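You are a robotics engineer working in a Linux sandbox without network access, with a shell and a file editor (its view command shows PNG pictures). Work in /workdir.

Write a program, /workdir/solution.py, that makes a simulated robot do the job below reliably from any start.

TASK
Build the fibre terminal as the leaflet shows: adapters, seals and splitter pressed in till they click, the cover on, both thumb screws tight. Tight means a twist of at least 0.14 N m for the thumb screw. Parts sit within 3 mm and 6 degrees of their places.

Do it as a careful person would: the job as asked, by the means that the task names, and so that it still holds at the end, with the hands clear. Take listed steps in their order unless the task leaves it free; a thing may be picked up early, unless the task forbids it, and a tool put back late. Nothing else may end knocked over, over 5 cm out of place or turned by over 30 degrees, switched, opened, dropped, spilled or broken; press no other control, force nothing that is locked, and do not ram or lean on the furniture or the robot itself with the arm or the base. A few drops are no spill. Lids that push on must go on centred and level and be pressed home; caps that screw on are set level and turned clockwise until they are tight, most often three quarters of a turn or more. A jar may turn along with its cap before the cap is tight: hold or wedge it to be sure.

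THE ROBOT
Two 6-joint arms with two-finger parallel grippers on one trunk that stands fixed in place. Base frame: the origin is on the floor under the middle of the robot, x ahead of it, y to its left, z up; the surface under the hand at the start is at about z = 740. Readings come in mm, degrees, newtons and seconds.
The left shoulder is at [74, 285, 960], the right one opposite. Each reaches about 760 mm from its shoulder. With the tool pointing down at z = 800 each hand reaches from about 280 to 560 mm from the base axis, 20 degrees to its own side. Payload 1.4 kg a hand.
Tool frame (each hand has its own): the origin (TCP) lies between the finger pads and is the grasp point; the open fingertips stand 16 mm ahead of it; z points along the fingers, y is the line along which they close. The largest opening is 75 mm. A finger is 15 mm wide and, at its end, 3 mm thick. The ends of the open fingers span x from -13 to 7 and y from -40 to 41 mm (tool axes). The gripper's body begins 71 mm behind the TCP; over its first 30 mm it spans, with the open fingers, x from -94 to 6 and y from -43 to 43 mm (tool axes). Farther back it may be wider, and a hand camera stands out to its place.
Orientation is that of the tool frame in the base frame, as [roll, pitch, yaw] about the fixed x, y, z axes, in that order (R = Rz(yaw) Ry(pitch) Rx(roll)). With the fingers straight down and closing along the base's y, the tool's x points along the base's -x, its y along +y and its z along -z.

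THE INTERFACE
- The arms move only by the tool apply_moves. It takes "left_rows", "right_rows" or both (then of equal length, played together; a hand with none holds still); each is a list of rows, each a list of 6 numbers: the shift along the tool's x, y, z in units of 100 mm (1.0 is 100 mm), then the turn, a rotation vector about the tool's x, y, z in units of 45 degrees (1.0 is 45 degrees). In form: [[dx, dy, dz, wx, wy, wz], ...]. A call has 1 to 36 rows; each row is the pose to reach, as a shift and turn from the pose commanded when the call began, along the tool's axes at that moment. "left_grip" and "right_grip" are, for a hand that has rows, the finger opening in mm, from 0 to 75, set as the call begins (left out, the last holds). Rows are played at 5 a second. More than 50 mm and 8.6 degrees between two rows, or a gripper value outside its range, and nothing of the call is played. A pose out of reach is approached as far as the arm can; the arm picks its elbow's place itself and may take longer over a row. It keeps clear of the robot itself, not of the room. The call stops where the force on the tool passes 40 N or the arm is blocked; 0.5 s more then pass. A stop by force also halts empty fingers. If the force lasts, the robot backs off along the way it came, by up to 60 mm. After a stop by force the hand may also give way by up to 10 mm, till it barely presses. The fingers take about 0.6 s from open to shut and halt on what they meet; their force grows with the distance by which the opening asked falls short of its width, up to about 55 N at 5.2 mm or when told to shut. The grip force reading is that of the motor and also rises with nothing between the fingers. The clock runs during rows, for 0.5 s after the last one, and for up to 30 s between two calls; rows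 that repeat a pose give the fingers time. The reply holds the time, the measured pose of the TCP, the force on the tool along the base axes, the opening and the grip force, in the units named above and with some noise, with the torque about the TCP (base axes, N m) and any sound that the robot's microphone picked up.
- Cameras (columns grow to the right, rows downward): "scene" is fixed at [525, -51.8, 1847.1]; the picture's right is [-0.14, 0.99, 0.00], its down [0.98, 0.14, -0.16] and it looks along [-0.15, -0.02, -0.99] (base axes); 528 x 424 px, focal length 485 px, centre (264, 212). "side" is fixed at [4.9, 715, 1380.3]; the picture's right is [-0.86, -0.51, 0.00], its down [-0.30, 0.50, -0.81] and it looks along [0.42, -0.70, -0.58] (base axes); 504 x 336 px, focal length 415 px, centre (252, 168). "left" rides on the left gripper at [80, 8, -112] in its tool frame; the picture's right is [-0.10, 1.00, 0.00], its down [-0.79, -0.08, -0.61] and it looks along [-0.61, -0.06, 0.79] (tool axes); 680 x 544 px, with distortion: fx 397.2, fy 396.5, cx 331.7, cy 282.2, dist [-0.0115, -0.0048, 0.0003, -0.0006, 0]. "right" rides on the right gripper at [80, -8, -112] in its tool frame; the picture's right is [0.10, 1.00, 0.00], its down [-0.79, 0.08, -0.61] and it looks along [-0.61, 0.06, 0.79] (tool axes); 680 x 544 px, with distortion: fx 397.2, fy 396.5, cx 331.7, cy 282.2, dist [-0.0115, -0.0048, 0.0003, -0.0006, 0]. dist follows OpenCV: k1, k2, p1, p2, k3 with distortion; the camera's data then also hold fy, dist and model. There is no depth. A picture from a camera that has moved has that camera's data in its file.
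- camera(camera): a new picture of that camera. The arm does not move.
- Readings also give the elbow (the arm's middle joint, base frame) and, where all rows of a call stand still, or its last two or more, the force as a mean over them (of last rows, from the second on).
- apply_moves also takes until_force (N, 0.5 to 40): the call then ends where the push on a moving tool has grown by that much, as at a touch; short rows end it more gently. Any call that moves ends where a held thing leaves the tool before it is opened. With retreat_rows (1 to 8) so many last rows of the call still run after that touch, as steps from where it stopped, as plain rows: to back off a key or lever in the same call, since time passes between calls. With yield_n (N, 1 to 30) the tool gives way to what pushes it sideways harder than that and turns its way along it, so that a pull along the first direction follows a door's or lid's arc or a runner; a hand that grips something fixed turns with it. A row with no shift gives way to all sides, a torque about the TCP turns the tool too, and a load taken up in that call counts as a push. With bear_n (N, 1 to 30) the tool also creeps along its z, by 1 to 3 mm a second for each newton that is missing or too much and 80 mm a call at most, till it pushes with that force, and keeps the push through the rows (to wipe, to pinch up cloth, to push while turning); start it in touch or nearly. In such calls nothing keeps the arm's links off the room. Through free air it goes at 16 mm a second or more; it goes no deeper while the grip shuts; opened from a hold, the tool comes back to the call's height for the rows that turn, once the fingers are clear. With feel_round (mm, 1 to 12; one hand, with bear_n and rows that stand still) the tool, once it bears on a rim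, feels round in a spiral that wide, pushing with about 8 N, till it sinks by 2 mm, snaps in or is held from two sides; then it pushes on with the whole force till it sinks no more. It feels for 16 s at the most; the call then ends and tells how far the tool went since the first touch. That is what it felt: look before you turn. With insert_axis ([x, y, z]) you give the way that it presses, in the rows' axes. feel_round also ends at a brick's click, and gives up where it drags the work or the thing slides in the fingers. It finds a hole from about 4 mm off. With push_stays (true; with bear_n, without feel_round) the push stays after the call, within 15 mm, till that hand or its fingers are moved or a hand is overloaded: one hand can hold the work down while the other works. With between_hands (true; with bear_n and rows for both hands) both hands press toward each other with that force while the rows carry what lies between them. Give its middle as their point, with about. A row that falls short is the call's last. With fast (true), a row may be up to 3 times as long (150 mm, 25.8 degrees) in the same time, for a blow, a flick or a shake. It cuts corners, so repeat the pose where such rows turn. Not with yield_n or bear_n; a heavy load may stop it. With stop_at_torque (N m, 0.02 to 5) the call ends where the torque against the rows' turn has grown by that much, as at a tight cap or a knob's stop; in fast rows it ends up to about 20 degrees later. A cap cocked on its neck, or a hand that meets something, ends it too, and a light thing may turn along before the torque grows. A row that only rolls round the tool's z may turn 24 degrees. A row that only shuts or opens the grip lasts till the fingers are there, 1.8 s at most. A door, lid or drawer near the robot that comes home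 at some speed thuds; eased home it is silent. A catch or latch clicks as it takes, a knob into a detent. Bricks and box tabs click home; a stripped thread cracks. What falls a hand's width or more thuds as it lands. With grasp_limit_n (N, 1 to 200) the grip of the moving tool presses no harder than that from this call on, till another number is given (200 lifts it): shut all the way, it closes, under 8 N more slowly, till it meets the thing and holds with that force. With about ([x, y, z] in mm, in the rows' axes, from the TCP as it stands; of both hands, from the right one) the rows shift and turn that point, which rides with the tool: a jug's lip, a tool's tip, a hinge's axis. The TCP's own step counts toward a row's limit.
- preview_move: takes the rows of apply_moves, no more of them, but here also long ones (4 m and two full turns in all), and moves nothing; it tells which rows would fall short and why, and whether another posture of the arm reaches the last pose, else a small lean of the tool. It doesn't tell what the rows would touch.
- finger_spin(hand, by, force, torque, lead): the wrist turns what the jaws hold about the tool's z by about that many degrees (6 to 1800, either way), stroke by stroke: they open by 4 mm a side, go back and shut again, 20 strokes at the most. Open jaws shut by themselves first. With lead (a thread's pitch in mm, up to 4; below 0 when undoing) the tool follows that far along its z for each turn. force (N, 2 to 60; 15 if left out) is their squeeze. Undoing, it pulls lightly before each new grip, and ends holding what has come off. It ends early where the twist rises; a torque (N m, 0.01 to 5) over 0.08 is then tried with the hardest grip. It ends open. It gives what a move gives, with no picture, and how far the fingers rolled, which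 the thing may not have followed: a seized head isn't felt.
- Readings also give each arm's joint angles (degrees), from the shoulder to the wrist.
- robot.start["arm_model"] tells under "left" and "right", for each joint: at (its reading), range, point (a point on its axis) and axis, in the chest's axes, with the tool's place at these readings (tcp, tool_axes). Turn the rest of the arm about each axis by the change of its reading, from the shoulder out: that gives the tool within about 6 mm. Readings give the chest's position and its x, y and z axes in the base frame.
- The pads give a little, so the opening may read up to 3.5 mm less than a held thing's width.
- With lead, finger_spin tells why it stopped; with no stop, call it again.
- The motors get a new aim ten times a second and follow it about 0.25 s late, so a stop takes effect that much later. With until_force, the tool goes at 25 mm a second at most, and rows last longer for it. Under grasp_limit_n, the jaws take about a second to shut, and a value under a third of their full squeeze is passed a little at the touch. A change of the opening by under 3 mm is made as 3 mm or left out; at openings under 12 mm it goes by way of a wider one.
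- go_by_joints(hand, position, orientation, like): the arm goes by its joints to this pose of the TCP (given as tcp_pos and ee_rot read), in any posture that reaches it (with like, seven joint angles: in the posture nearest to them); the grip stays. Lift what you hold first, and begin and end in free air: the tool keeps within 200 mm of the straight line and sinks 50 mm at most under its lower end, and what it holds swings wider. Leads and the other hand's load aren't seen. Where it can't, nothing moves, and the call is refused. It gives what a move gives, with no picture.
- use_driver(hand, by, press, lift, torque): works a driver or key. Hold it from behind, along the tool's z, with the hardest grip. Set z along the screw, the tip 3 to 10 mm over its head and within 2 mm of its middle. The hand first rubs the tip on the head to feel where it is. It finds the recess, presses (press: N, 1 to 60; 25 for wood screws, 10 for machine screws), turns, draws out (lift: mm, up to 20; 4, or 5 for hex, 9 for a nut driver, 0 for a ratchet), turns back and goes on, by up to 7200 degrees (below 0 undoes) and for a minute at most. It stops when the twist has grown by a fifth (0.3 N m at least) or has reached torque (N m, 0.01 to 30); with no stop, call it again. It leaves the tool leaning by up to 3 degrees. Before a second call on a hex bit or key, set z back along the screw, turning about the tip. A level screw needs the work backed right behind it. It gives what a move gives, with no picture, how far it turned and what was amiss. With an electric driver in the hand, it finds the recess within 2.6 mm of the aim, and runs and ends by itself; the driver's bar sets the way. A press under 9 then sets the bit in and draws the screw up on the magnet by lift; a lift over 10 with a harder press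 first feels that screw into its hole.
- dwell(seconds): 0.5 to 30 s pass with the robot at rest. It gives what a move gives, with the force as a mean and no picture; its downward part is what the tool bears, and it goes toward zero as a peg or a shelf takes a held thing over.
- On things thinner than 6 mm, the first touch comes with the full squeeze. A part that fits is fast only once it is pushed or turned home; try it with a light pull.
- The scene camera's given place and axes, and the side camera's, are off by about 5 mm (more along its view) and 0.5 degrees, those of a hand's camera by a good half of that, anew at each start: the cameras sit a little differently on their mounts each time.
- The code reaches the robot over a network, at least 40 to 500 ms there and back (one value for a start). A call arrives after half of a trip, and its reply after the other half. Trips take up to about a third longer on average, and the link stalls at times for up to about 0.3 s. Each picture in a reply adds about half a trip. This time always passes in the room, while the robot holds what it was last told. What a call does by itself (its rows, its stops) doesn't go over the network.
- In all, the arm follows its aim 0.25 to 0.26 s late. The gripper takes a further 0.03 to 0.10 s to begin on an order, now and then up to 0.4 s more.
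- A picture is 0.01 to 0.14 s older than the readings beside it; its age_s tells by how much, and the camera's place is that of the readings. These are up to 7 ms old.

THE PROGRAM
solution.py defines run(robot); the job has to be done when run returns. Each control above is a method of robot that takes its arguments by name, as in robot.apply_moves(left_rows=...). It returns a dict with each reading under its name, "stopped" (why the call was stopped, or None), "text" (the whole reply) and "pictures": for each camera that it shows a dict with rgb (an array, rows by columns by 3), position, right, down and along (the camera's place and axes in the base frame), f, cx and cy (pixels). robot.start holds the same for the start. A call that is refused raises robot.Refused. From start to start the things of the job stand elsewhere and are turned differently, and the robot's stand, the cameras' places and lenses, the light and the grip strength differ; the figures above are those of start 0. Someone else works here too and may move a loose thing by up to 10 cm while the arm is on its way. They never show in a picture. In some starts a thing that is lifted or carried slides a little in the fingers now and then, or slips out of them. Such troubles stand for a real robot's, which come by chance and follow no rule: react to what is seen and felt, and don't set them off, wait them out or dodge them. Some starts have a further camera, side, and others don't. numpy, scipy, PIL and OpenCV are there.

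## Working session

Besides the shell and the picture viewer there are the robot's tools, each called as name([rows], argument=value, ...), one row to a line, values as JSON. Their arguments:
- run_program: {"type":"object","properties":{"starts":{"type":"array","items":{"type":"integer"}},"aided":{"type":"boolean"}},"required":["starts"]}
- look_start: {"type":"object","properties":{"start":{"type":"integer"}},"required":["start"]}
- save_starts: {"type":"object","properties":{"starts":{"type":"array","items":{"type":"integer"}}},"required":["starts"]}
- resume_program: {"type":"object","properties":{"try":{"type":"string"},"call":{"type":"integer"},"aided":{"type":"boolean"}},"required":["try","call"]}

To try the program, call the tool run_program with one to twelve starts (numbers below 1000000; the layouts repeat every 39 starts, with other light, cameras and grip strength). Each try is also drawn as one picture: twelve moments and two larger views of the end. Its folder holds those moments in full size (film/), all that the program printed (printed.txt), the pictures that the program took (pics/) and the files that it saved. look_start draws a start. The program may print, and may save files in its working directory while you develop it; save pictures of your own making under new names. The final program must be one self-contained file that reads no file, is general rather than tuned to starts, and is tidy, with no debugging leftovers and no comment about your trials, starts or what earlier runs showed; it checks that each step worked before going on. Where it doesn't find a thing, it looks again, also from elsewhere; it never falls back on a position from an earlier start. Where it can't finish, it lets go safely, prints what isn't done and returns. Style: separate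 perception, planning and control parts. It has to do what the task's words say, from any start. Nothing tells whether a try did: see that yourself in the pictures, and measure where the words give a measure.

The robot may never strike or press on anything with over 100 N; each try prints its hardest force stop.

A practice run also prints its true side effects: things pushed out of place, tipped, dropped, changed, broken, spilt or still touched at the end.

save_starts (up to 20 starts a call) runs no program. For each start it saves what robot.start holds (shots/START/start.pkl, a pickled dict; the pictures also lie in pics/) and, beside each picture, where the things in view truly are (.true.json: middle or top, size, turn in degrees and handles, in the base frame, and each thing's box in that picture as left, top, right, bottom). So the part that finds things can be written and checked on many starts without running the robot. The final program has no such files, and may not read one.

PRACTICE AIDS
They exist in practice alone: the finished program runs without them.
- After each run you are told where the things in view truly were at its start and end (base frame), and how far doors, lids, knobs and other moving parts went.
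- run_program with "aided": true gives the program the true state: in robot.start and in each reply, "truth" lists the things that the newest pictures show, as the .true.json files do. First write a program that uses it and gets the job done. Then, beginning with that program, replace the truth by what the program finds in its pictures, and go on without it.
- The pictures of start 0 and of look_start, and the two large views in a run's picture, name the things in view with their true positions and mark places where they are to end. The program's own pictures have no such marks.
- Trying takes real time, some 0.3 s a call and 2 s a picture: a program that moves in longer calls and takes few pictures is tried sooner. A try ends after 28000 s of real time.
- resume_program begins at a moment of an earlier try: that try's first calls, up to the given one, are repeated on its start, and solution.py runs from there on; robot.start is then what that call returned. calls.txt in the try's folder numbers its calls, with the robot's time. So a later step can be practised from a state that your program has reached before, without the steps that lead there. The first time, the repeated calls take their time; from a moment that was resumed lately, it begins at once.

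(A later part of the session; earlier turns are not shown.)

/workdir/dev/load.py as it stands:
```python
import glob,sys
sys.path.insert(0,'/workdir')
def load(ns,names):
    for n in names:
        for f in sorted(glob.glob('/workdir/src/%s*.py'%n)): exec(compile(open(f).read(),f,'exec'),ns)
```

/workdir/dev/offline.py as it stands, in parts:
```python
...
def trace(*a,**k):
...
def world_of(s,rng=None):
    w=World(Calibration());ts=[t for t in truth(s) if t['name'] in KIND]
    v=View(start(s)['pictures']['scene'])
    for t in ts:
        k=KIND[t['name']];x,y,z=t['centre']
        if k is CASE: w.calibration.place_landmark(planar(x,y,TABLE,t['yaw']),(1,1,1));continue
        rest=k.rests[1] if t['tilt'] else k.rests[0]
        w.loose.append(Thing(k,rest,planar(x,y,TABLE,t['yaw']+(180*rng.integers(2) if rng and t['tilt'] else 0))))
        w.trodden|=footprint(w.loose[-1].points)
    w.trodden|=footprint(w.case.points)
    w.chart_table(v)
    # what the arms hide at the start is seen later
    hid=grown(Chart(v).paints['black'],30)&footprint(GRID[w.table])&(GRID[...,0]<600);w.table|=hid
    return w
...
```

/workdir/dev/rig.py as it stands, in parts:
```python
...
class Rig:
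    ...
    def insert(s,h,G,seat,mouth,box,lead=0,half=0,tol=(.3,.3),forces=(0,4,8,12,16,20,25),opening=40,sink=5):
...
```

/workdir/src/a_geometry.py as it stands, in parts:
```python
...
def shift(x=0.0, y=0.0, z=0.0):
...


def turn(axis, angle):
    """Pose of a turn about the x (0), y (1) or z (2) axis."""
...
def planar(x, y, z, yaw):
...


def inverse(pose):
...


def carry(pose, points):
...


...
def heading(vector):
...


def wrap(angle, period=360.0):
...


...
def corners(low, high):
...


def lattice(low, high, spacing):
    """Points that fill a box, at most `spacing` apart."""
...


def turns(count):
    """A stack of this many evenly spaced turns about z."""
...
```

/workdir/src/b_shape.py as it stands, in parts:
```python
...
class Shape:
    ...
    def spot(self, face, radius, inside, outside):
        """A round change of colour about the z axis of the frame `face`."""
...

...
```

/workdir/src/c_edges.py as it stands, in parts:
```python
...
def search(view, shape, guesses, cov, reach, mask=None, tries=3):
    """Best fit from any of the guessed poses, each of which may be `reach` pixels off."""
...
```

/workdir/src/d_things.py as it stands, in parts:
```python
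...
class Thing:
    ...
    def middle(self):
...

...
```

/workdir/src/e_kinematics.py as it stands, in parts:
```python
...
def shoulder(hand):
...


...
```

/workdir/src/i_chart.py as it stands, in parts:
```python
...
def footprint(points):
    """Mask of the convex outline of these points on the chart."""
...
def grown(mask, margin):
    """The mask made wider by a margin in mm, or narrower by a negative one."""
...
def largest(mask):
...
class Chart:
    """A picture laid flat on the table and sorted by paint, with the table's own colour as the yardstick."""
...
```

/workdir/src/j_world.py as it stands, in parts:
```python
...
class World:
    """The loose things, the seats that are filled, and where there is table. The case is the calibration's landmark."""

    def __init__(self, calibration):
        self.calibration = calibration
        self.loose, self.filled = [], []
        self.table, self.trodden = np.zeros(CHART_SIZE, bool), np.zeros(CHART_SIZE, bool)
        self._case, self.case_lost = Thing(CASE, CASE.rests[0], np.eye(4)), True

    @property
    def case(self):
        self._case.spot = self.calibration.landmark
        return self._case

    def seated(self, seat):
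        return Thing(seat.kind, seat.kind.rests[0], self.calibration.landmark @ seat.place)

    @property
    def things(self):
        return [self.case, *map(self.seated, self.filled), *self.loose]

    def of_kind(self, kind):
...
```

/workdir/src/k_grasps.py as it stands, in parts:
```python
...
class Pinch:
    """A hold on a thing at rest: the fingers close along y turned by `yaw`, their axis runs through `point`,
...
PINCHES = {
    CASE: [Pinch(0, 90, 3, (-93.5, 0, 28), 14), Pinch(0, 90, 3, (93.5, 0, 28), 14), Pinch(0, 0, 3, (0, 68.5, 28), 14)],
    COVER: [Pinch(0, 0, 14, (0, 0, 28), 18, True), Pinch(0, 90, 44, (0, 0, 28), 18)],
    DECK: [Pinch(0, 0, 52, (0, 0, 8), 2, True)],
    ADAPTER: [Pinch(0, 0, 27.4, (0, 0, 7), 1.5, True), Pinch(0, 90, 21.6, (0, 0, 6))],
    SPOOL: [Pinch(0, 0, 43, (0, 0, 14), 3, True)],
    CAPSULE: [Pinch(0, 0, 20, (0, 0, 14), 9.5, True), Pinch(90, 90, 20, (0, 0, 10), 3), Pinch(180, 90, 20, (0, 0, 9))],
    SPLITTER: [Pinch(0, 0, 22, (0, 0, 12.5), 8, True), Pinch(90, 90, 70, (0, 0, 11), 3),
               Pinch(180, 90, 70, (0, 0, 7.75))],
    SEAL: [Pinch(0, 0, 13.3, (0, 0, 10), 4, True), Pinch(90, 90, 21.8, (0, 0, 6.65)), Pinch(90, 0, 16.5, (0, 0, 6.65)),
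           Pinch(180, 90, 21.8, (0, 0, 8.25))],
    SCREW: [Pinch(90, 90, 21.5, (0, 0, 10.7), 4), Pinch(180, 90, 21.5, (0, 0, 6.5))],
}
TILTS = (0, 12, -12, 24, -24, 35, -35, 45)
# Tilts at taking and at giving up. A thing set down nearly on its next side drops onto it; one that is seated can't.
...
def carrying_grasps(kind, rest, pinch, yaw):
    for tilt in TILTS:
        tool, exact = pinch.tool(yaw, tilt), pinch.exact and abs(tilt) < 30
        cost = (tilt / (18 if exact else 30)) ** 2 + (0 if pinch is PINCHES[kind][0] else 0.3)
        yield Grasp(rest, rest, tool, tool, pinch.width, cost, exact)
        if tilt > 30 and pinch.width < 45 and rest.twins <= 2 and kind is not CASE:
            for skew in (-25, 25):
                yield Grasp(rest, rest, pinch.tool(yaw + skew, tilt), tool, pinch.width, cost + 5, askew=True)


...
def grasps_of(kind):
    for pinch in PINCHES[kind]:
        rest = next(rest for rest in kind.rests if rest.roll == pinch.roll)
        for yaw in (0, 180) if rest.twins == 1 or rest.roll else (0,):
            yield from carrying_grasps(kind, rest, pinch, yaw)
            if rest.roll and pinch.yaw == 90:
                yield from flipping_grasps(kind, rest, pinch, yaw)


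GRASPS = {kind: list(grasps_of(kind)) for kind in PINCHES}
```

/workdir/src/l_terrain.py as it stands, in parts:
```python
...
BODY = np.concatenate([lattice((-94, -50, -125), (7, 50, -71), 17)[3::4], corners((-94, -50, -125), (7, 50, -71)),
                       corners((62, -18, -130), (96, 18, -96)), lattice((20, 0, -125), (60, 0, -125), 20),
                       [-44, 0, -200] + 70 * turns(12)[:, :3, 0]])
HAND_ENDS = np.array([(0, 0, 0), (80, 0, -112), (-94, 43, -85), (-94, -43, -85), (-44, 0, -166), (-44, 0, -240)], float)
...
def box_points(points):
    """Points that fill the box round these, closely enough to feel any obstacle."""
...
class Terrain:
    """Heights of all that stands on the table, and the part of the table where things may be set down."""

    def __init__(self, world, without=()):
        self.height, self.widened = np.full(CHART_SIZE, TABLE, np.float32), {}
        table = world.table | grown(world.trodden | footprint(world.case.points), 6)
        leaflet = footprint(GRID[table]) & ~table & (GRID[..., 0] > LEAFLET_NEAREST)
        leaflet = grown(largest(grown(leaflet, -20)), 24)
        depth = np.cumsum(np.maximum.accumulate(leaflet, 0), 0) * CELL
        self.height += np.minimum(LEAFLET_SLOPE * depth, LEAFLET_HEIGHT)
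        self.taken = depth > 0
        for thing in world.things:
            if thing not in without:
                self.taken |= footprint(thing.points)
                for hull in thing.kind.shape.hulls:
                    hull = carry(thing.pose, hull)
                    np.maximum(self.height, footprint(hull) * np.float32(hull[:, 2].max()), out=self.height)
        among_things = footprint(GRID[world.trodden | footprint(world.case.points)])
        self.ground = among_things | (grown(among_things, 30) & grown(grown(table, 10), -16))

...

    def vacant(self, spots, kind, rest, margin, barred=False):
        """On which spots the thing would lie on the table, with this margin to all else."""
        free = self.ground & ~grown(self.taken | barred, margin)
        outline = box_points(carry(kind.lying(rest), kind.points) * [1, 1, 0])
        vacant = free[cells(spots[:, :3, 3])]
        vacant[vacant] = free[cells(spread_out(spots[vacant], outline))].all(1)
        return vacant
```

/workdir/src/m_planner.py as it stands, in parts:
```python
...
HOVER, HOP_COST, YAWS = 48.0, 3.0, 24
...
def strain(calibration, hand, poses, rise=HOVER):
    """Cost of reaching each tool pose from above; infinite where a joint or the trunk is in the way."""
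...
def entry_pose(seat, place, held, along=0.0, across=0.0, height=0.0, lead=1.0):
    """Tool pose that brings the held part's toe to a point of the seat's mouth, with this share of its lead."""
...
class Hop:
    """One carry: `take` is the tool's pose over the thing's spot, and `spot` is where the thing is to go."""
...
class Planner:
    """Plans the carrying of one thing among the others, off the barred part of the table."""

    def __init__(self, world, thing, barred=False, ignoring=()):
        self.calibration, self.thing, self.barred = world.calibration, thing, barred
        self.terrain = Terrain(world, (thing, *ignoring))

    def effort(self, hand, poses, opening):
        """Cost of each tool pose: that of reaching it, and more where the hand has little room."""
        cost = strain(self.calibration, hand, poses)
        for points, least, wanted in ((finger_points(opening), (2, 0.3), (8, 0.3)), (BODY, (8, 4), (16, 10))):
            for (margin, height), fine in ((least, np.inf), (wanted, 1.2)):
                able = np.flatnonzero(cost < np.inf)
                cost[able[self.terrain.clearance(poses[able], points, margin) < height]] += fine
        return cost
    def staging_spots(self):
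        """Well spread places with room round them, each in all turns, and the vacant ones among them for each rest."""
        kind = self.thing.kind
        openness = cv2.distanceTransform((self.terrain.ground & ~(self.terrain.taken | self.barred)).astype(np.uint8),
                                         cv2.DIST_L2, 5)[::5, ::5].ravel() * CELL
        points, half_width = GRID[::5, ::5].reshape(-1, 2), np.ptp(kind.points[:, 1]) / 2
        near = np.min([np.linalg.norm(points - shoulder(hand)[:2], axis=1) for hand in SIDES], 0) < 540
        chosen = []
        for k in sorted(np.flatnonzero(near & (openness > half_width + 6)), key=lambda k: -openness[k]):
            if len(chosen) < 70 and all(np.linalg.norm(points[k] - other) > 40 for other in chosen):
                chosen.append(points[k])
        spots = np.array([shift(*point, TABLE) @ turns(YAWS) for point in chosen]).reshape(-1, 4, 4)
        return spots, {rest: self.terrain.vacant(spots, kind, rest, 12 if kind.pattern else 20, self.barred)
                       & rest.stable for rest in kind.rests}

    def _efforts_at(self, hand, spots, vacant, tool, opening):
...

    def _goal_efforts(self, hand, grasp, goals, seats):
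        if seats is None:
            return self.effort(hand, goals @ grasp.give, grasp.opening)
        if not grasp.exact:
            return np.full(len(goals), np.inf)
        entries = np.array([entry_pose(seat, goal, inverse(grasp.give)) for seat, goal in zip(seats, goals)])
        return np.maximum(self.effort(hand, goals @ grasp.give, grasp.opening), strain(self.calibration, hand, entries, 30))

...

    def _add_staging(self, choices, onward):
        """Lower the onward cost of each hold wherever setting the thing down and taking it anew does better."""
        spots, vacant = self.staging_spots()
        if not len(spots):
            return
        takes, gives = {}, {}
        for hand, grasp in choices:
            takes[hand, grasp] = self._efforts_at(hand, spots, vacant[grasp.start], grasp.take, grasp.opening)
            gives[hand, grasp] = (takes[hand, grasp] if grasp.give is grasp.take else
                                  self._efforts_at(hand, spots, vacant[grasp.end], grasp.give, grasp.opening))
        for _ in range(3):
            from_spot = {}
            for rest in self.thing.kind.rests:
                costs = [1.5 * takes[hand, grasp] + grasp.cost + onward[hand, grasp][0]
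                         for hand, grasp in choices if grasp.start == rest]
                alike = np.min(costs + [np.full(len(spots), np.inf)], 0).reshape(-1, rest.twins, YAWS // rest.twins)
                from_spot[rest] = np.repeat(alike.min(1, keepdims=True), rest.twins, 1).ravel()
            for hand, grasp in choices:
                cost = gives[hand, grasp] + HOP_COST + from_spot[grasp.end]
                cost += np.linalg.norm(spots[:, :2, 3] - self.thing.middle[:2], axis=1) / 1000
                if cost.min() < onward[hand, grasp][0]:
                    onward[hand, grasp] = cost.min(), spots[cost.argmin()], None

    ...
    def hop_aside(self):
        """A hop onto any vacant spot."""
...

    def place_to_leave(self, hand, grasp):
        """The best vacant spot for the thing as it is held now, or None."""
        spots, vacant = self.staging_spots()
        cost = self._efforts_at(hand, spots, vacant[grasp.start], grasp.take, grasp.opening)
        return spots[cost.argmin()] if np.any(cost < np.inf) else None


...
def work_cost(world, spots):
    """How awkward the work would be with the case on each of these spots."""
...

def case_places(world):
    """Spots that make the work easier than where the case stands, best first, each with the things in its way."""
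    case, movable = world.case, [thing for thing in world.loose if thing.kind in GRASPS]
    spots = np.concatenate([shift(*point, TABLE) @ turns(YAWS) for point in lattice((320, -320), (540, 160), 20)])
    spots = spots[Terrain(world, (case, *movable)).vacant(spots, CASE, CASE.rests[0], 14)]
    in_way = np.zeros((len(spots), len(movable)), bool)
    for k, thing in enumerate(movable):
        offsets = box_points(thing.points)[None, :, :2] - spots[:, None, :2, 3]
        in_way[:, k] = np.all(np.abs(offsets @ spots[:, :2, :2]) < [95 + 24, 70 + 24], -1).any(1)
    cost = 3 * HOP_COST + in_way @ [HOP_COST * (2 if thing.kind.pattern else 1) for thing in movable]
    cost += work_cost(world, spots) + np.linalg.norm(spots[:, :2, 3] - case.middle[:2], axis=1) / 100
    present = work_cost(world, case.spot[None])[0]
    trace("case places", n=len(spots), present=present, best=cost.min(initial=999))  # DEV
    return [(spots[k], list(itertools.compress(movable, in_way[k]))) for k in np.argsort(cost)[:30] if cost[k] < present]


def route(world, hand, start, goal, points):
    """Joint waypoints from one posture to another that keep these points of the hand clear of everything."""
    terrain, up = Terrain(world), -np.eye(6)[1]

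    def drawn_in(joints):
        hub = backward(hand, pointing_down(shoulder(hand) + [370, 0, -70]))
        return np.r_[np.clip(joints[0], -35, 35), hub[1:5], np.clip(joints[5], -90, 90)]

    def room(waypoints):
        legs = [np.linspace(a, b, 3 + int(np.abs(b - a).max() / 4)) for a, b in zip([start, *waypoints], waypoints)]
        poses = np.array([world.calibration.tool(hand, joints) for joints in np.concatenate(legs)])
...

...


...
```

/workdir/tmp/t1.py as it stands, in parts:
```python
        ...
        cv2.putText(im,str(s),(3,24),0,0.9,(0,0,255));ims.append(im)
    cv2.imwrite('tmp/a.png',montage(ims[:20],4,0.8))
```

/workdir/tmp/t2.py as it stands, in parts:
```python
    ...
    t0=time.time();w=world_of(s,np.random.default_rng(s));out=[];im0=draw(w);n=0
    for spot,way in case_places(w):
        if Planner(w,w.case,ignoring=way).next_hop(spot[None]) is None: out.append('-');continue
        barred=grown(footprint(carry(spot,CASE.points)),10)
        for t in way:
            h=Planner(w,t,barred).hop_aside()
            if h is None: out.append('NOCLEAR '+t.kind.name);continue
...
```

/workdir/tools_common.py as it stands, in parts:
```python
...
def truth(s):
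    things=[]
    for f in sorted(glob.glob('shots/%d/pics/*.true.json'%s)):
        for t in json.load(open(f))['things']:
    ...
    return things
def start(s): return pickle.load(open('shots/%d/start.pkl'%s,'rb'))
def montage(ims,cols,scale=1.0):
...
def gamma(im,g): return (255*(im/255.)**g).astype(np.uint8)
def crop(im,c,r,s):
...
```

View /workdir/tmp/a0.png

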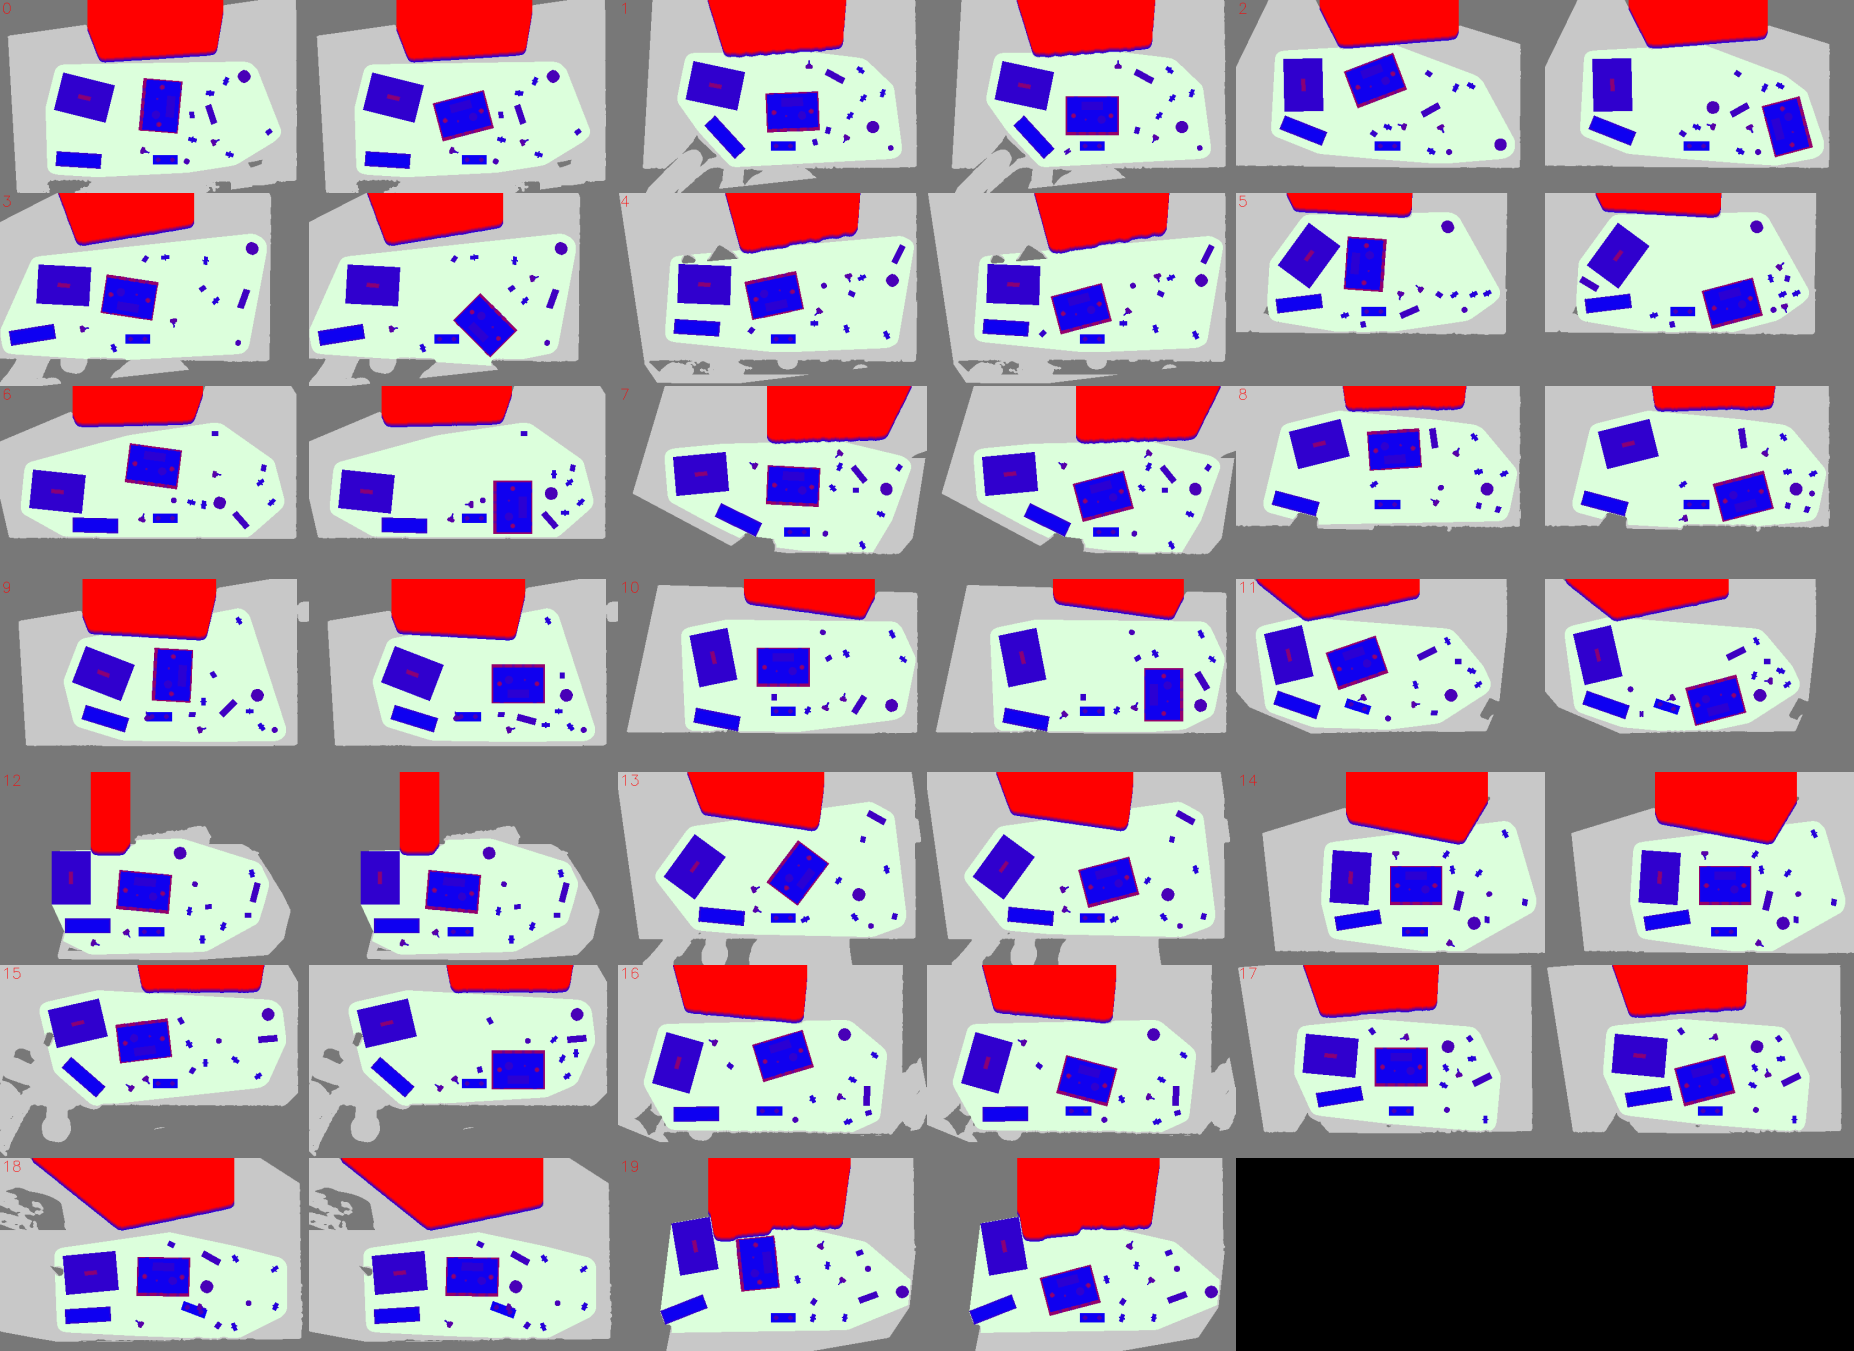

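```bash
cd /workdir; export OMP_NUM_THREADS=1; cat > tmp/t3.py <<'E'
import sys; sys.path.insert(0,'/workdir/dev')
from offline import *
for s in range(39):
    w=world_of(s)
    for t in w.loose:
        if t.kind is HOLDER: continue
        p=Planner(w,t);tw=turns(t.rest.twins)
        c=[(p.effort(h,t.spot@tw@g.take,g.opening).min()+g.cost,strain(w.calibration,h,t.spot@tw@g.take).min(),h) for h in SIDES for g in GRASPS[t.kind] if g.start==t.rest]
        b=min(c)
        if b[0]>3:
            h=min(SIDES,key=lambda h:np.linalg.norm((t.middle-shoulder(h))[:2]));d=(t.middle-shoulder(h))[:2]
            print(s,t.kind.name,t.middle[:2],'R %.0f yaw-rad %.0f'%(np.linalg.norm(d),wrap(heading(t.spot[:3,0])-heading(d),180)),'best %.1f strain %.1f'%(b[0],min(x[1] for x in c)))
E
python tmp/t3.py; python - <<'E'
import sys; sys.path.insert(0,'/workdir')
from tools_common import *
ims=[]
for s in (9,11,18):
  for f in sorted(glob.glob('shots/%d/pics/*.true.json'%s)):
    for t in json.load(open(f))['things']:
        if 'holder' in t['name'] and 'box' in t:
            im=cv2.imread(f.replace('.true.json','.png'));b=t['box'];c=((b[0]+b[2])/2,(b[1]+b[3])/2);r=max(b[2]-b[0],b[3]-b[1])*0.9
            ims.append(gamma(crop(im,c,r,150/r),0.7))
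  print(s,[(t['name'][:6],t['centre'],t['yaw']) for t in truth(s) if 'screw' in t['name']])
cv2.imwrite('tmp/a.png',montage(ims,5))
E
```

```text
5 spool [ 738. -209.] R 684 yaw-rad 40 best inf strain inf
7 screw [570.  62.] R 563 yaw-rad -5 best 3.3 strain 0.0
9 adapter [ 709. -308.] R 649 yaw-rad -56 best 3.7 strain 0.0
9 screw [354.  24.] R 403 yaw-rad -36 best inf strain 0.0
11 splitter [ 590. -134.] R 555 yaw-rad -81 best 6.4 strain 0.0
13 splitter [ 695. -379.] R 640 yaw-rad 68 best inf strain inf
17 screw [599. -60.] R 590 yaw-rad -8 best inf strain 0.1
18 screw [ 319. -164.] R 293 yaw-rad -44 best 7.7 strain 0.0
23 splitter [ 618. -103.] R 592 yaw-rad -66 best 6.7 strain 0.0
24 splitter [ 746. -267.] R 687 yaw-rad -76 best inf strain inf
25 cover [716. 241.] R 659 yaw-rad 85 best inf strain 0.5
27 splitter [ 708. -353.] R 650 yaw-rad -83 best inf strain inf
29 adapter [ 666. -206.] R 613 yaw-rad 45 best 3.7 strain 0.0
34 capsule [ 739. -332.] R 680 yaw-rad -73 best inf strain inf
36 seal [616.  71.] R 601 yaw-rad -37 best 3.4 strain 0.0
9 [('thumb ', [312.0, -165.0, 750.0], 17.0), ('thumb ', [354.0, 24.0, 754.0], -79.0), ('screw ', [361.0, -18.0, 749.0], -90.0)]
11 [('thumb ', [430.0, 96.0, 750.0], -151.0), ('thumb ', [404.0, -84.0, 750.0], -173.0), ('screw ', [397.0, 118.0, 749.0], -108.0)]
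18 [('thumb ', [319.0, -164.0, 754.0], 164.0), ('thumb ', [255.0, 48.0, 750.0], 141.0), ('screw ', [309.0, -145.0, 749.0], -110.0)]
```

View /workdir/tmp/a.png

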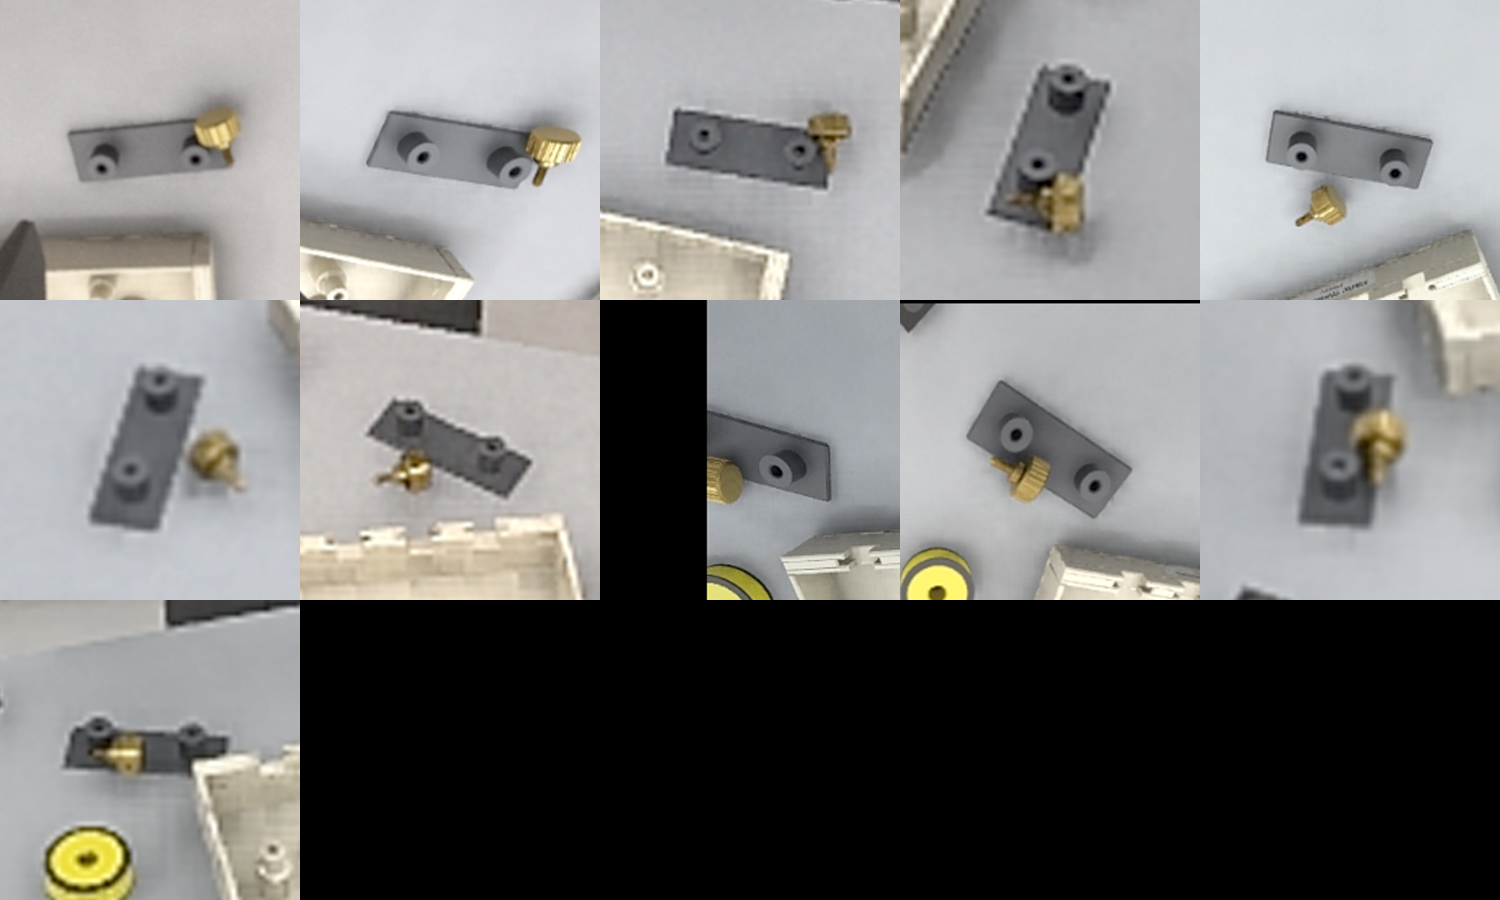

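```bash
cd /workdir; export OMP_NUM_THREADS=1; python - <<'E'
p='/workdir/src/k_grasps.py';s=open(p).read()
s=s.replace("SPOOL: [Pinch(0, 0, 43, (0, 0, 14), 3, True)],","SPOOL: [Pinch(0, 0, 43, (0, 0, 14), 3, True), Pinch(0, 0, 43, (0, 0, 16), 9)],")
s=s.replace('''8, True), Pinch(90, 90, 70, (0, 0, 11), 3),
               Pinch(180''','''8, True), Pinch(0, 90, 70, (0, 0, 11), 6),
               Pinch(90, 90, 70, (0, 0, 11), 3), Pinch(180''')
s=s.replace('''    SCREW: [Pinch(90, 90, 21.5, (0, 0, 10.7), 4), Pinch(180, 90, 21.5, (0, 0, 6.5))],''','''    SCREW: [Pinch(90, 90, 21.5, (0, 0, 10.7), 4), Pinch(90, 90, 21.5, (0, -5.5, 10.7), 6),
            Pinch(90, 0, 30, (0, 9.2, 10.7), 4), Pinch(180, 90, 21.5, (0, 0, 6.5))],''')
s=s.replace("35, -35, 45)","35, -35, 45, 52)")
s=s.replace("(0 if pinch is PINCHES[kind][0] else 0.3)","(0 if pinch is PINCHES[kind][0] else 1 if pinch.width < 60 else 2)")
s=s.replace("if tilt > 30 and pinch.width < 45 and rest.twins <= 2 and kind is not CASE:","if tilt == 45 and pinch.width < 45 and rest.twins <= 2 and kind is not CASE:")
s=s.replace("if rest.roll and pinch.yaw == 90:","if rest.roll and pinch.yaw == 90 and not any(pinch.point[:2]):")
open(p,'w').write(s)
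p='/workdir/src/l_terrain.py';s=open(p).read()
s=s.replace('''                       corners((62, -18, -130), (96, 18, -96)), lattice((20, 0, -125), (60, 0, -125), 20),
''','''                       carry(shift(80, 0, -112) @ turn(1, -38), corners((-17, -25, -30), (17, 25, 5))),
                       lattice((20, 0, -125), (60, 0, -125), 20),
''').replace("[-44, 0, -200] + 70 * turns(12)[:, :3, 0]])","[-44, 0, -200] + 70 * turns(12)[:, :3, 0]])")
s=s.replace("lattice((20, 0, -125), (60, 0, -125), 20),\n                       [-44","lattice((20, 0, -125), (60, 0, -125), 20), [-44")
open(p,'w').write(s)

p='/workdir/src/m_planner.py';s=open(p).read()
a=s.index('    def _goal_efforts');b=s.index('    def _add_staging')
s=s[:a]+'''    def _goal_efforts(self, hand, grasp, goals, seats, later):
        if seats is not None and not grasp.exact:
            return np.full(len(goals), np.inf)
        tools = goals @ grasp.give
        cost = strain(self.calibration, hand, tools) if later else self.effort(hand, tools, grasp.opening)
        if seats is None:
            return cost
        entries = np.array([entry_pose(seat, goal, inverse(grasp.give)) for seat, goal in zip(seats, goals)])
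        return np.maximum(cost, strain(self.calibration, hand, entries, 30))

    @cached_property
    def takes(self):
        """For each hand and grasp, the cost of taking the thing in each of its alike turns."""
        spots = self.thing.spot @ turns(self.thing.rest.twins)
        return {(hand, grasp): self.effort(hand, spots @ grasp.take, grasp.opening) + grasp.cost
                for hand in SIDES for grasp in GRASPS[self.thing.kind] if grasp.start == self.thing.rest}

    def next_hop(self, goals, seats=None, later=False):
        """The first hop of the cheapest way onto any of the goal spots, or None.

        Seats say how each goal is entered. Goals that are for later are not gone to at once.
        """
        onward = {}
        for hand, grasp in itertools.product(SIDES, GRASPS[self.thing.kind]):
            cost = self._goal_efforts(hand, grasp, goals, seats, later)
            onward[hand, grasp] = cost.min(), goals[cost.argmin()], int(cost.argmin())
        if later:
            onward = self._staged(onward)
        elif self._first_hop(onward).cost > HOP_COST:
            staged = self._staged(onward)
            onward = {choice: min(onward[choice], staged[choice], key=lambda way: way[0]) for choice in onward}
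        hop = self._first_hop(onward)
        return hop if hop.cost < np.inf else None

    def _first_hop(self, onward):
        hand, grasp = min(self.takes, key=lambda choice: self.takes[choice].min() + onward[choice][0])
        (cost, spot, goal), takes = onward[hand, grasp], self.takes[hand, grasp]
        twin = turns(len(takes))[takes.argmin()]
        return Hop(cost + takes.min(), hand, self.thing, grasp, twin @ grasp.take, spot, goal)

    def _staged(self, direct):
        """For each hand and grasp, the cheapest way on that sets the thing down at least once more."""
        spots, vacant = self.staging_spots()
        staged, takes, gives = dict.fromkeys(direct, (np.inf, None, None)), {}, {}
        for hand, grasp in direct:
            takes[hand, grasp] = self._efforts_at(hand, spots, vacant[grasp.start], grasp.take, grasp.opening)
            gives[hand, grasp] = (takes[hand, grasp] if grasp.give is grasp.take else
                                  self._efforts_at(hand, spots, vacant[grasp.end], grasp.give, grasp.opening))
        carrying = HOP_COST + np.linalg.norm(spots[:, :2, 3] - self.thing.middle[:2], axis=1) / 1000
        for _ in range(3 if len(spots) else 0):
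            from_spot = {rest: np.full(len(spots), np.inf) for rest in self.thing.kind.rests}
            for (hand, grasp), cost in takes.items():
                cost = 1.5 * cost + grasp.cost + min(direct[hand, grasp][0], staged[hand, grasp][0])
                alike = cost.reshape(-1, grasp.start.twins, YAWS // grasp.start.twins).min(1)
                from_spot[grasp.start] = np.minimum(from_spot[grasp.start], np.tile(alike, grasp.start.twins).ravel())
            for (hand, grasp), cost in gives.items():
                cost = cost + carrying + from_spot[grasp.end]
                staged[hand, grasp] = cost.min(), spots[cost.argmin()], None
        return staged

    def hop_into(self, landmark, seats, later=False):
        """The first hop toward any of these seats; its goal is then an index into them."""
        twins = turns(self.thing.kind.rests[0].twins)
        hop = self.next_hop(np.concatenate([landmark @ seat.place @ twins for seat in seats]),
                            [seat for seat in seats for _ in twins], later)
        return hop if hop is None or hop.goal is None else replace(hop, goal=hop.goal // len(twins))

'''+s[s.index('    def place_to_leave'):]
a=s.index('def case_places');b=s.index('def route')
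s=s[:a]+'''def case_place(world):
    """A spot that makes the work easier than where the case stands, with the things in its way; or None."""
    case, movable = world.case, [thing for thing in world.loose if thing.kind in GRASPS]
    spots = np.concatenate([shift(*point, TABLE) @ turns(YAWS) for point in lattice((320, -320), (540, 160), 20)])
    planner = Planner(world, case, ignoring=movable)
    spots = spots[planner.terrain.vacant(spots, CASE, CASE.rests[0], 14)]
    in_way = np.zeros((len(spots), len(movable)), bool)
    for k, thing in enumerate(movable):
        offsets = box_points(thing.points)[None, :, :2] - spots[:, None, :2, 3]
        in_way[:, k] = np.all(np.abs(offsets @ spots[:, :2, :2]) < [95 + 24, 70 + 24], -1).any(1)
    carrying = np.min([takes.min() + strain(world.calibration, hand, spots @ grasp.give)
                       for (hand, grasp), takes in planner.takes.items()], 0)
    cost = 4 * HOP_COST + np.minimum(carrying, 3 * HOP_COST) + work_cost(world, spots)
    cost += in_way @ [HOP_COST * (2 if thing.kind.pattern else 0.8) for thing in movable]
    present = work_cost(world, case.spot[None])[0]
    trace("case places", n=len(spots), present=present, best=cost.min(initial=999))  # DEV
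    for k in np.argsort(cost)[:10]:
        if cost[k] < present and planner.next_hop(spots[k, None]):
            return spots[k], list(itertools.compress(movable, in_way[k]))
    return None


'''+s[b:]
open(p,'w').write(s)

p='/workdir/tmp/t2.py';s=open(p).read()
s=s.replace('''for spot,way in case_places(w):
        if Planner(w,w.case,ignoring=way).next_hop(spot[None]) is None: out.append('-');continue
''','''for spot,way in filter(None,[case_place(w)]):
''').replace("Planner(w,t,barred).hop_aside()","Planner(w,t,barred).hop_into(spot,[x for x in itertools.chain(*STEPS) if x.kind is t.kind],True)")
open(p,'w').write(s)
p='/workdir/dev/offline.py';s=open(p).read()
s=s.replace("planar(x,y,TABLE,t['yaw']+(180","planar(x,y,TABLE+(3.5 if z==754 else 0),t['yaw']+(180")
s=s.replace("        w.trodden|=footprint(w.loose[-1].points)","        if k is SCREW: w.loose[-1].spot=w.loose[-1].spot@shift(0,-1)\n        w.trodden|=footprint(w.loose[-1].points)")
s=s.replace("rng.integers(2) if rng and t['tilt']","rng.integers(2) if rng and k is SEAL")
s=s.replace("hid=grown(Chart(v).paints['black'],30)&footprint(GRID[w.table])&(GRID[...,0]<600);w.table|=hid","P=Chart(v).paints;w.table|=largest(grown(grown(P['table']|grown(P['black'],40)&(GRID[...,0]>400),-4),4));w.table|=(GRID[...,0]<600)&(GRID[...,0]>400)&(GRID[...,1]>-480)")
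open(p,'w').write(s)
E
python tmp/t3.py
cat > tmp/sum2.sh <<'E'
export OMP_NUM_THREADS=1 OPENBLAS_NUM_THREADS=1
(python tmp/t2.py $1 > tmp/o0.txt 2>&1 & python tmp/t2.py $2 > tmp/o1.txt 2>&1; wait); cat tmp/o0.txt tmp/o1.txt | python -c "
import sys,re
for l in sys.stdin:
    p=l.strip().split('|');print(p[0].strip()[:170],'|',' '.join(x for x in p[1:] if re.search('FAIL|LOOP|none',x) or any(float(c)>8.5 for c in re.findall(r'\(([\d.]+)\)',x))))"
E
bash tmp/sum2.sh "5 9 13 15 17" "25 18 24 27 34 35"
```

```text
5 spool [ 738. -209.] R 684 yaw-rad 40 best 4.3 strain 0.3
8 adapter [ 675. -306.] R 615 yaw-rad -49 best 3.2 strain 0.0
9 adapter [ 709. -308.] R 649 yaw-rad -56 best 4.4 strain 0.0
10 adapter [ 660. -436.] R 615 yaw-rad -49 best 3.1 strain 0.0
13 splitter [ 695. -379.] R 640 yaw-rad 68 best 4.3 strain 0.0
15 seal [658. -97.] R 632 yaw-rad 11 best 3.2 strain 0.0
17 screw [599.28 -60.96] R 590 yaw-rad -8 best 3.6 strain 0.0
23 splitter [ 618. -103.] R 592 yaw-rad -66 best 3.4 strain 0.0
24 adapter [652. -74.] R 634 yaw-rad 88 best 3.6 strain 0.0
24 splitter [ 746. -267.] R 687 yaw-rad -76 best 6.7 strain 0.5
25 cover [716. 241.] R 659 yaw-rad 85 best 3.7 strain 0.0
27 splitter [ 708. -353.] R 650 yaw-rad -83 best 4.3 strain 0.0
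34 capsule [ 739. -332.] R 680 yaw-rad -73 best 4.4 strain 0.1
36 seal [616.  71.] R 601 yaw-rad -37 best 4.1 strain 0.0
5 n 24 t 3 5 clr adapterRx0(3.1) clr sealR0(7.4) clr splitterRx-12(5.5) clr screwL24(3.9) clr screwR24(5.0) caseL12(1.1)[ 460. -120.] | spoo R52(10.3) Rx0(1.2)  deck Lx0(9.2) R45(6.0) Rx0(0.1)  cove FAIL 
9 n 19 t 3 8 clr spoolRx0(3.1) clr sealR35f(4.5) clr splitterRx0(3.2) caseR0(1.0)[ 480. -300.] | adap Rx0(0.0) Rx0(0.0) Rx12(0.5) FAIL 
13 n 18 t 3 9 caseR24(0.6)[ 440. -100.] | spli R45(8.6) Rx0(1.2) 
15 n 23 t 2 7 clr adapterRx0(3.1) clr adapterRx0(3.2) clr adapterR24(5.5) clr sealR0(7.2) caseR35(1.4)[ 480. -200.] | seal R35f(4.6) Rx0(0.0) R35(11.2) L40f(3.1) Rx0(0.0)  deck Lx0(8.9) R35(5.4) Rx0(0.0)  cove FAIL 
17 n 19 t 3 11 caseL12(0.2)[440. -20.] | seal R24(8.6) R-37f(3.9) Rx-12(0.8) L35(9.8) L-37f(3.5) Lx12(0.5) 
25 n 22 t 3 6 clr sealR40f(3.1) clr splitterRx0(3.3) clr screwR0(3.2) caseR35(2.4)[ 480. -320.] | cove FAIL 
18 n 17 t 2 11 | seal R-27f(3.7) Rx0(0.3) R24(9.4) R45f(4.7) Lx12(1.3) 
24 n 21 t 3 10 clr spoolRx0(3.1) clr sealR40f(3.1) caseR24(0.6)[ 500. -220.] | spli FAIL 
27 n 24 t 3 14 clr capsuleRx0(3.1) clr adapterRx0(3.1) clr adapterRx0(3.1) caseR35(1.4)[ 500. -200.] | spli R45(8.7) Rx0(1.2) 
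34 n 20 t 3 9 caseR12(0.2)[ 460. -120.] | 
35 n 20 t 2 6 clr sealR40f(3.1) clr splitterRx0(3.2) caseR35(1.6)[ 440. -180.] | deck R52(10.4) Rx0(0.0)  cove FAIL 
```

```bash
cd /workdir; export OMP_NUM_THREADS=1; python - <<'E'
p='/workdir/src/l_terrain.py';s=open(p).read()
s=s.replace("def __init__(self, world, without=()):","def __init__(self, world, without=(), besides=()):").replace("for thing in world.things:\n            if thing not in without","for thing in (*world.things, *besides):\n            if thing not in without")
s=s.replace("def vacant(self, spots, kind, rest, margin, barred=False):","def vacant(self, spots, kind, rest, margin):").replace("grown(self.taken | barred, margin)","grown(self.taken, margin)")
open(p,'w').write(s)
p='/workdir/src/m_planner.py';s=open(p).read()
s=s.replace('''    """Plans the carrying of one thing among the others, off the barred part of the table."""

    def __init__(self, world, thing, barred=False, ignoring=()):
        self.calibration, self.thing, self.barred = world.calibration, thing, barred
        self.terrain = Terrain(world, (thing, *ignoring))
''','''    """Plans the carrying of one thing among the others. It is not to be set down on the barred part of the table."""

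    def __init__(self, world, thing, barred=False, ignoring=(), besides=()):
        self.calibration, self.thing = world.calibration, thing
        self.terrain = Terrain(world, (thing, *ignoring), besides)
        self.terrain.taken |= barred
''')
s=s.replace('''cv2.distanceTransform((self.terrain.ground & ~(self.terrain.taken | self.barred)).astype(np.uint8),
                                         cv2.DIST_L2, 5)[::5, ::5].ravel() * CELL''','''cv2.distanceTransform(np.uint8(self.terrain.ground & ~self.terrain.taken), cv2.DIST_L2, 5)
        openness = openness[::5, ::5].ravel() * CELL''')
s=s.replace("for hand in SIDES], 0) < 540","for hand in SIDES], 0)")
s=s.replace("np.flatnonzero(near & (openness","np.flatnonzero((near < 520 + half_width * 1.5) & (openness")
s=s.replace("12 if kind.pattern else 20, self.barred)\n                       & rest.stable for rest in kind.rests}","12 if kind.pattern else 20) & rest.stable\n                       for rest in kind.rests}")
s=s.replace('''            return spots[k], list(itertools.compress(movable, in_way[k]))
''','''            moved = [replace(case, spot=spots[k])]
            return spots[k], [thing for thing, under in zip(movable, in_way[k]) if under or not
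                              Planner(world, thing, ignoring=[case], besides=moved).can_take]
''')
s=s.replace('''    def next_hop(self''','''    @property
    def can_take(self):
        return any(np.any(costs < np.inf) for costs in self.takes.values())

    def next_hop(self''')
open(p,'w').write(s)
E
bash tmp/sum2.sh "$(seq 0 19)" "$(seq 20 38)"
```

```text
0 n 17 t 6 8 clr screwL0(3.1) caseR12(1.4)[400.   0.] | 
1 n 17 t 5 8 clr sealR-37f(3.6) caseL12(0.2)[440. -40.] | 
2 n 21 t 5 15 clr spoolRx0(3.3) caseR45(2.9)[ 400. -320.] | 
3 n 21 t 5 14 clr screwR0(3.1) caseR12(0.3)[380. -80.] | seal R40f(3.0) Rx0(0.0) L35(9.1) L40f(3.1) Lx0(0.0) 
4 n 22 t 5 12 clr adapterRx0(3.1) clr adapterRx0(3.1) caseR12(0.2)[ 380. -320.] | 
5 n 24 t 3 6 clr adapterRx0(3.1) clr sealR0(7.4) clr splitterRx-12(5.5) clr screwL24(3.9) clr screwR24(5.0) caseL12(1.1)[ 460. -120.] | spoo R52(10.3) Rx0(1.2)  deck Lx0(9.2) R45(6.0) Rx0(0.1)  cove FAIL 
6 n 26 t 4 22 clr spoolRx0(3.1) clr adapterRx0(3.1) clr adapterRx0(3.2) clr splitterRx0(3.6) caseL24(1.1)[ 420. -200.] | seal R12(7.4) R40f(3.1) Rx0(0.0) R35(10.1) R40f(3.1) Rx0(0.0) 
7 n 17 t 4 11 caseL24(0.6)[460. -80.] | 
8 n 26 t 4 23 clr capsuleRx0(3.2) clr screwR24(3.8) caseR35(1.6)[ 460. -160.] | cove L35(11.8) R45(6.2) Rx0(0.3) 
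9 n 19 t 7 15 clr spoolRx0(3.1) clr sealR35f(4.5) clr splitterRx0(3.2) caseR0(1.0)[ 480. -300.] | adap Rx0(0.0) Rx0(0.0) Rx12(0.5) FAIL 
10 n 22 t 7 14 clr splitterRx0(3.2) clr screwR0(3.1) caseR12(1.3)[ 440. -300.] | 
11 n 21 t 4 5 clr capsuleRx0(3.3) clr adapterRx0(3.2) clr sealL40f(3.8) clr screwL12(3.8) caseL12(0.2)[420. -60.] | 
12 n 17 t 3 17 | 
13 n 18 t 5 14 caseR24(0.6)[ 440. -100.] | spli R45(8.6) Rx0(1.2) 
14 n 17 t 4 9 | 
15 n 22 t 3 7 clr adapterRx0(3.1) clr adapterRx0(3.2) clr adapterR24(5.5) clr sealR0(7.2) caseR35(1.4)[ 480. -200.] | seal R35f(4.6) Rx0(0.0) R35(11.3) L40f(3.1) Rx0(0.0)  cove FAIL 
16 n 18 t 4 16 caseL12(0.4)[440. -20.] | 
17 n 19 t 4 11 caseL12(0.2)[440. -20.] | seal R24(8.6) R-37f(3.9) Rx-12(0.8) L35(9.8) L-37f(3.5) Lx12(0.5) 
18 n 17 t 2 13 | seal R-27f(3.7) Rx0(0.3) R24(9.4) R45f(4.7) Lx12(1.3) 
19 n 18 t 5 13 caseL12(1.2)[380.  40.] | 
20 n 19 t 6 11 clr screwR0(3.1) clr screwR0(3.1) caseR12(1.2)[ 340. -100.] | 
21 n 20 t 5 15 caseR12(0.2)[440. -40.] | 
22 n 19 t 5 8 clr adapterLx0(3.1) clr screwR0(3.1) caseL12(0.6)[440. -20.] | 
23 n 24 t 4 14 clr spoolRx0(3.0) clr adapterRx0(3.1) caseR24(1.8)[ 400. -260.] | 
24 n 23 t 5 11 clr spoolRx0(3.1) clr sealR40f(3.1) clr splitterR52(11.3) caseR24(0.6)[ 500. -220.] | 
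25 n 25 t 4 10 clr sealR40f(3.1) clr splitterRx0(3.3) clr screwR0(3.2) caseR35(2.4)[ 480. -320.] | cove L45(10.7) Rx24(3.0) 
26 n 19 t 5 20 caseL0(1.9)[420. 100.] | 
27 n 24 t 4 15 clr capsuleRx0(3.1) clr adapterRx0(3.1) clr adapterRx0(3.1) caseR35(1.4)[ 500. -200.] | spli R45(8.7) Rx0(1.2) 
28 n 22 t 6 13 clr adapterRx0(3.1) clr adapterRx0(3.2) clr splitterR35(5.5) clr screwR0(3.3) caseL12(0.3)[ 420. -100.] | 
29 n 24 t 5 21 clr adapterRx0(3.1) caseR0(1.0)[ 440. -160.] | seal R0(7.1) R40f(3.1) Rx0(0.0) R35(9.0) R40f(3.5) Rx12(0.4) 
30 n 20 t 6 14 clr screwR0(3.1) caseL12(1.2)[360. -60.] | 
31 n 21 t 4 6 clr spoolRx0(3.1) clr adapterRx0(3.1) clr splitterRx0(3.2) caseR0(0.0)[ 480. -160.] | 
32 n 21 t 6 9 clr spoolRx0(3.0) clr capsuleRx0(3.1) clr sealR35f(3.2) caseR24(1.2)[ 400. -320.] | 
33 n 19 t 5 16 caseR12(1.2)[420. -20.] | seal R40f(3.0) Rx0(0.0) R-24(9.9) R40f(4.0) Lx-12(0.7) 
34 n 20 t 4 10 caseR12(0.2)[ 460. -120.] | 
35 n 24 t 3 7 clr sealR40f(3.1) clr splitterRx0(3.2) caseR35(1.6)[ 440. -180.] | cove L35(19.8) L35(15.3) R35(9.4) Rx24(3.5) 
36 n 21 t 5 9 clr capsuleRx0(3.1) clr adapterRx0(3.2) clr screwR0(3.1) caseL12(0.2)[ 380. -100.] | seal L35f(3.9) Rx0(0.0) L35(9.1) L40f(3.1) Rx0(0.0) 
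37 n 17 t 4 8 caseL12(0.2)[440. -20.] | 
38 n 24 t 6 23 clr adapterRx0(3.1) clr screwR0(3.0) caseR0(1.0)[ 380. -120.] | 
```

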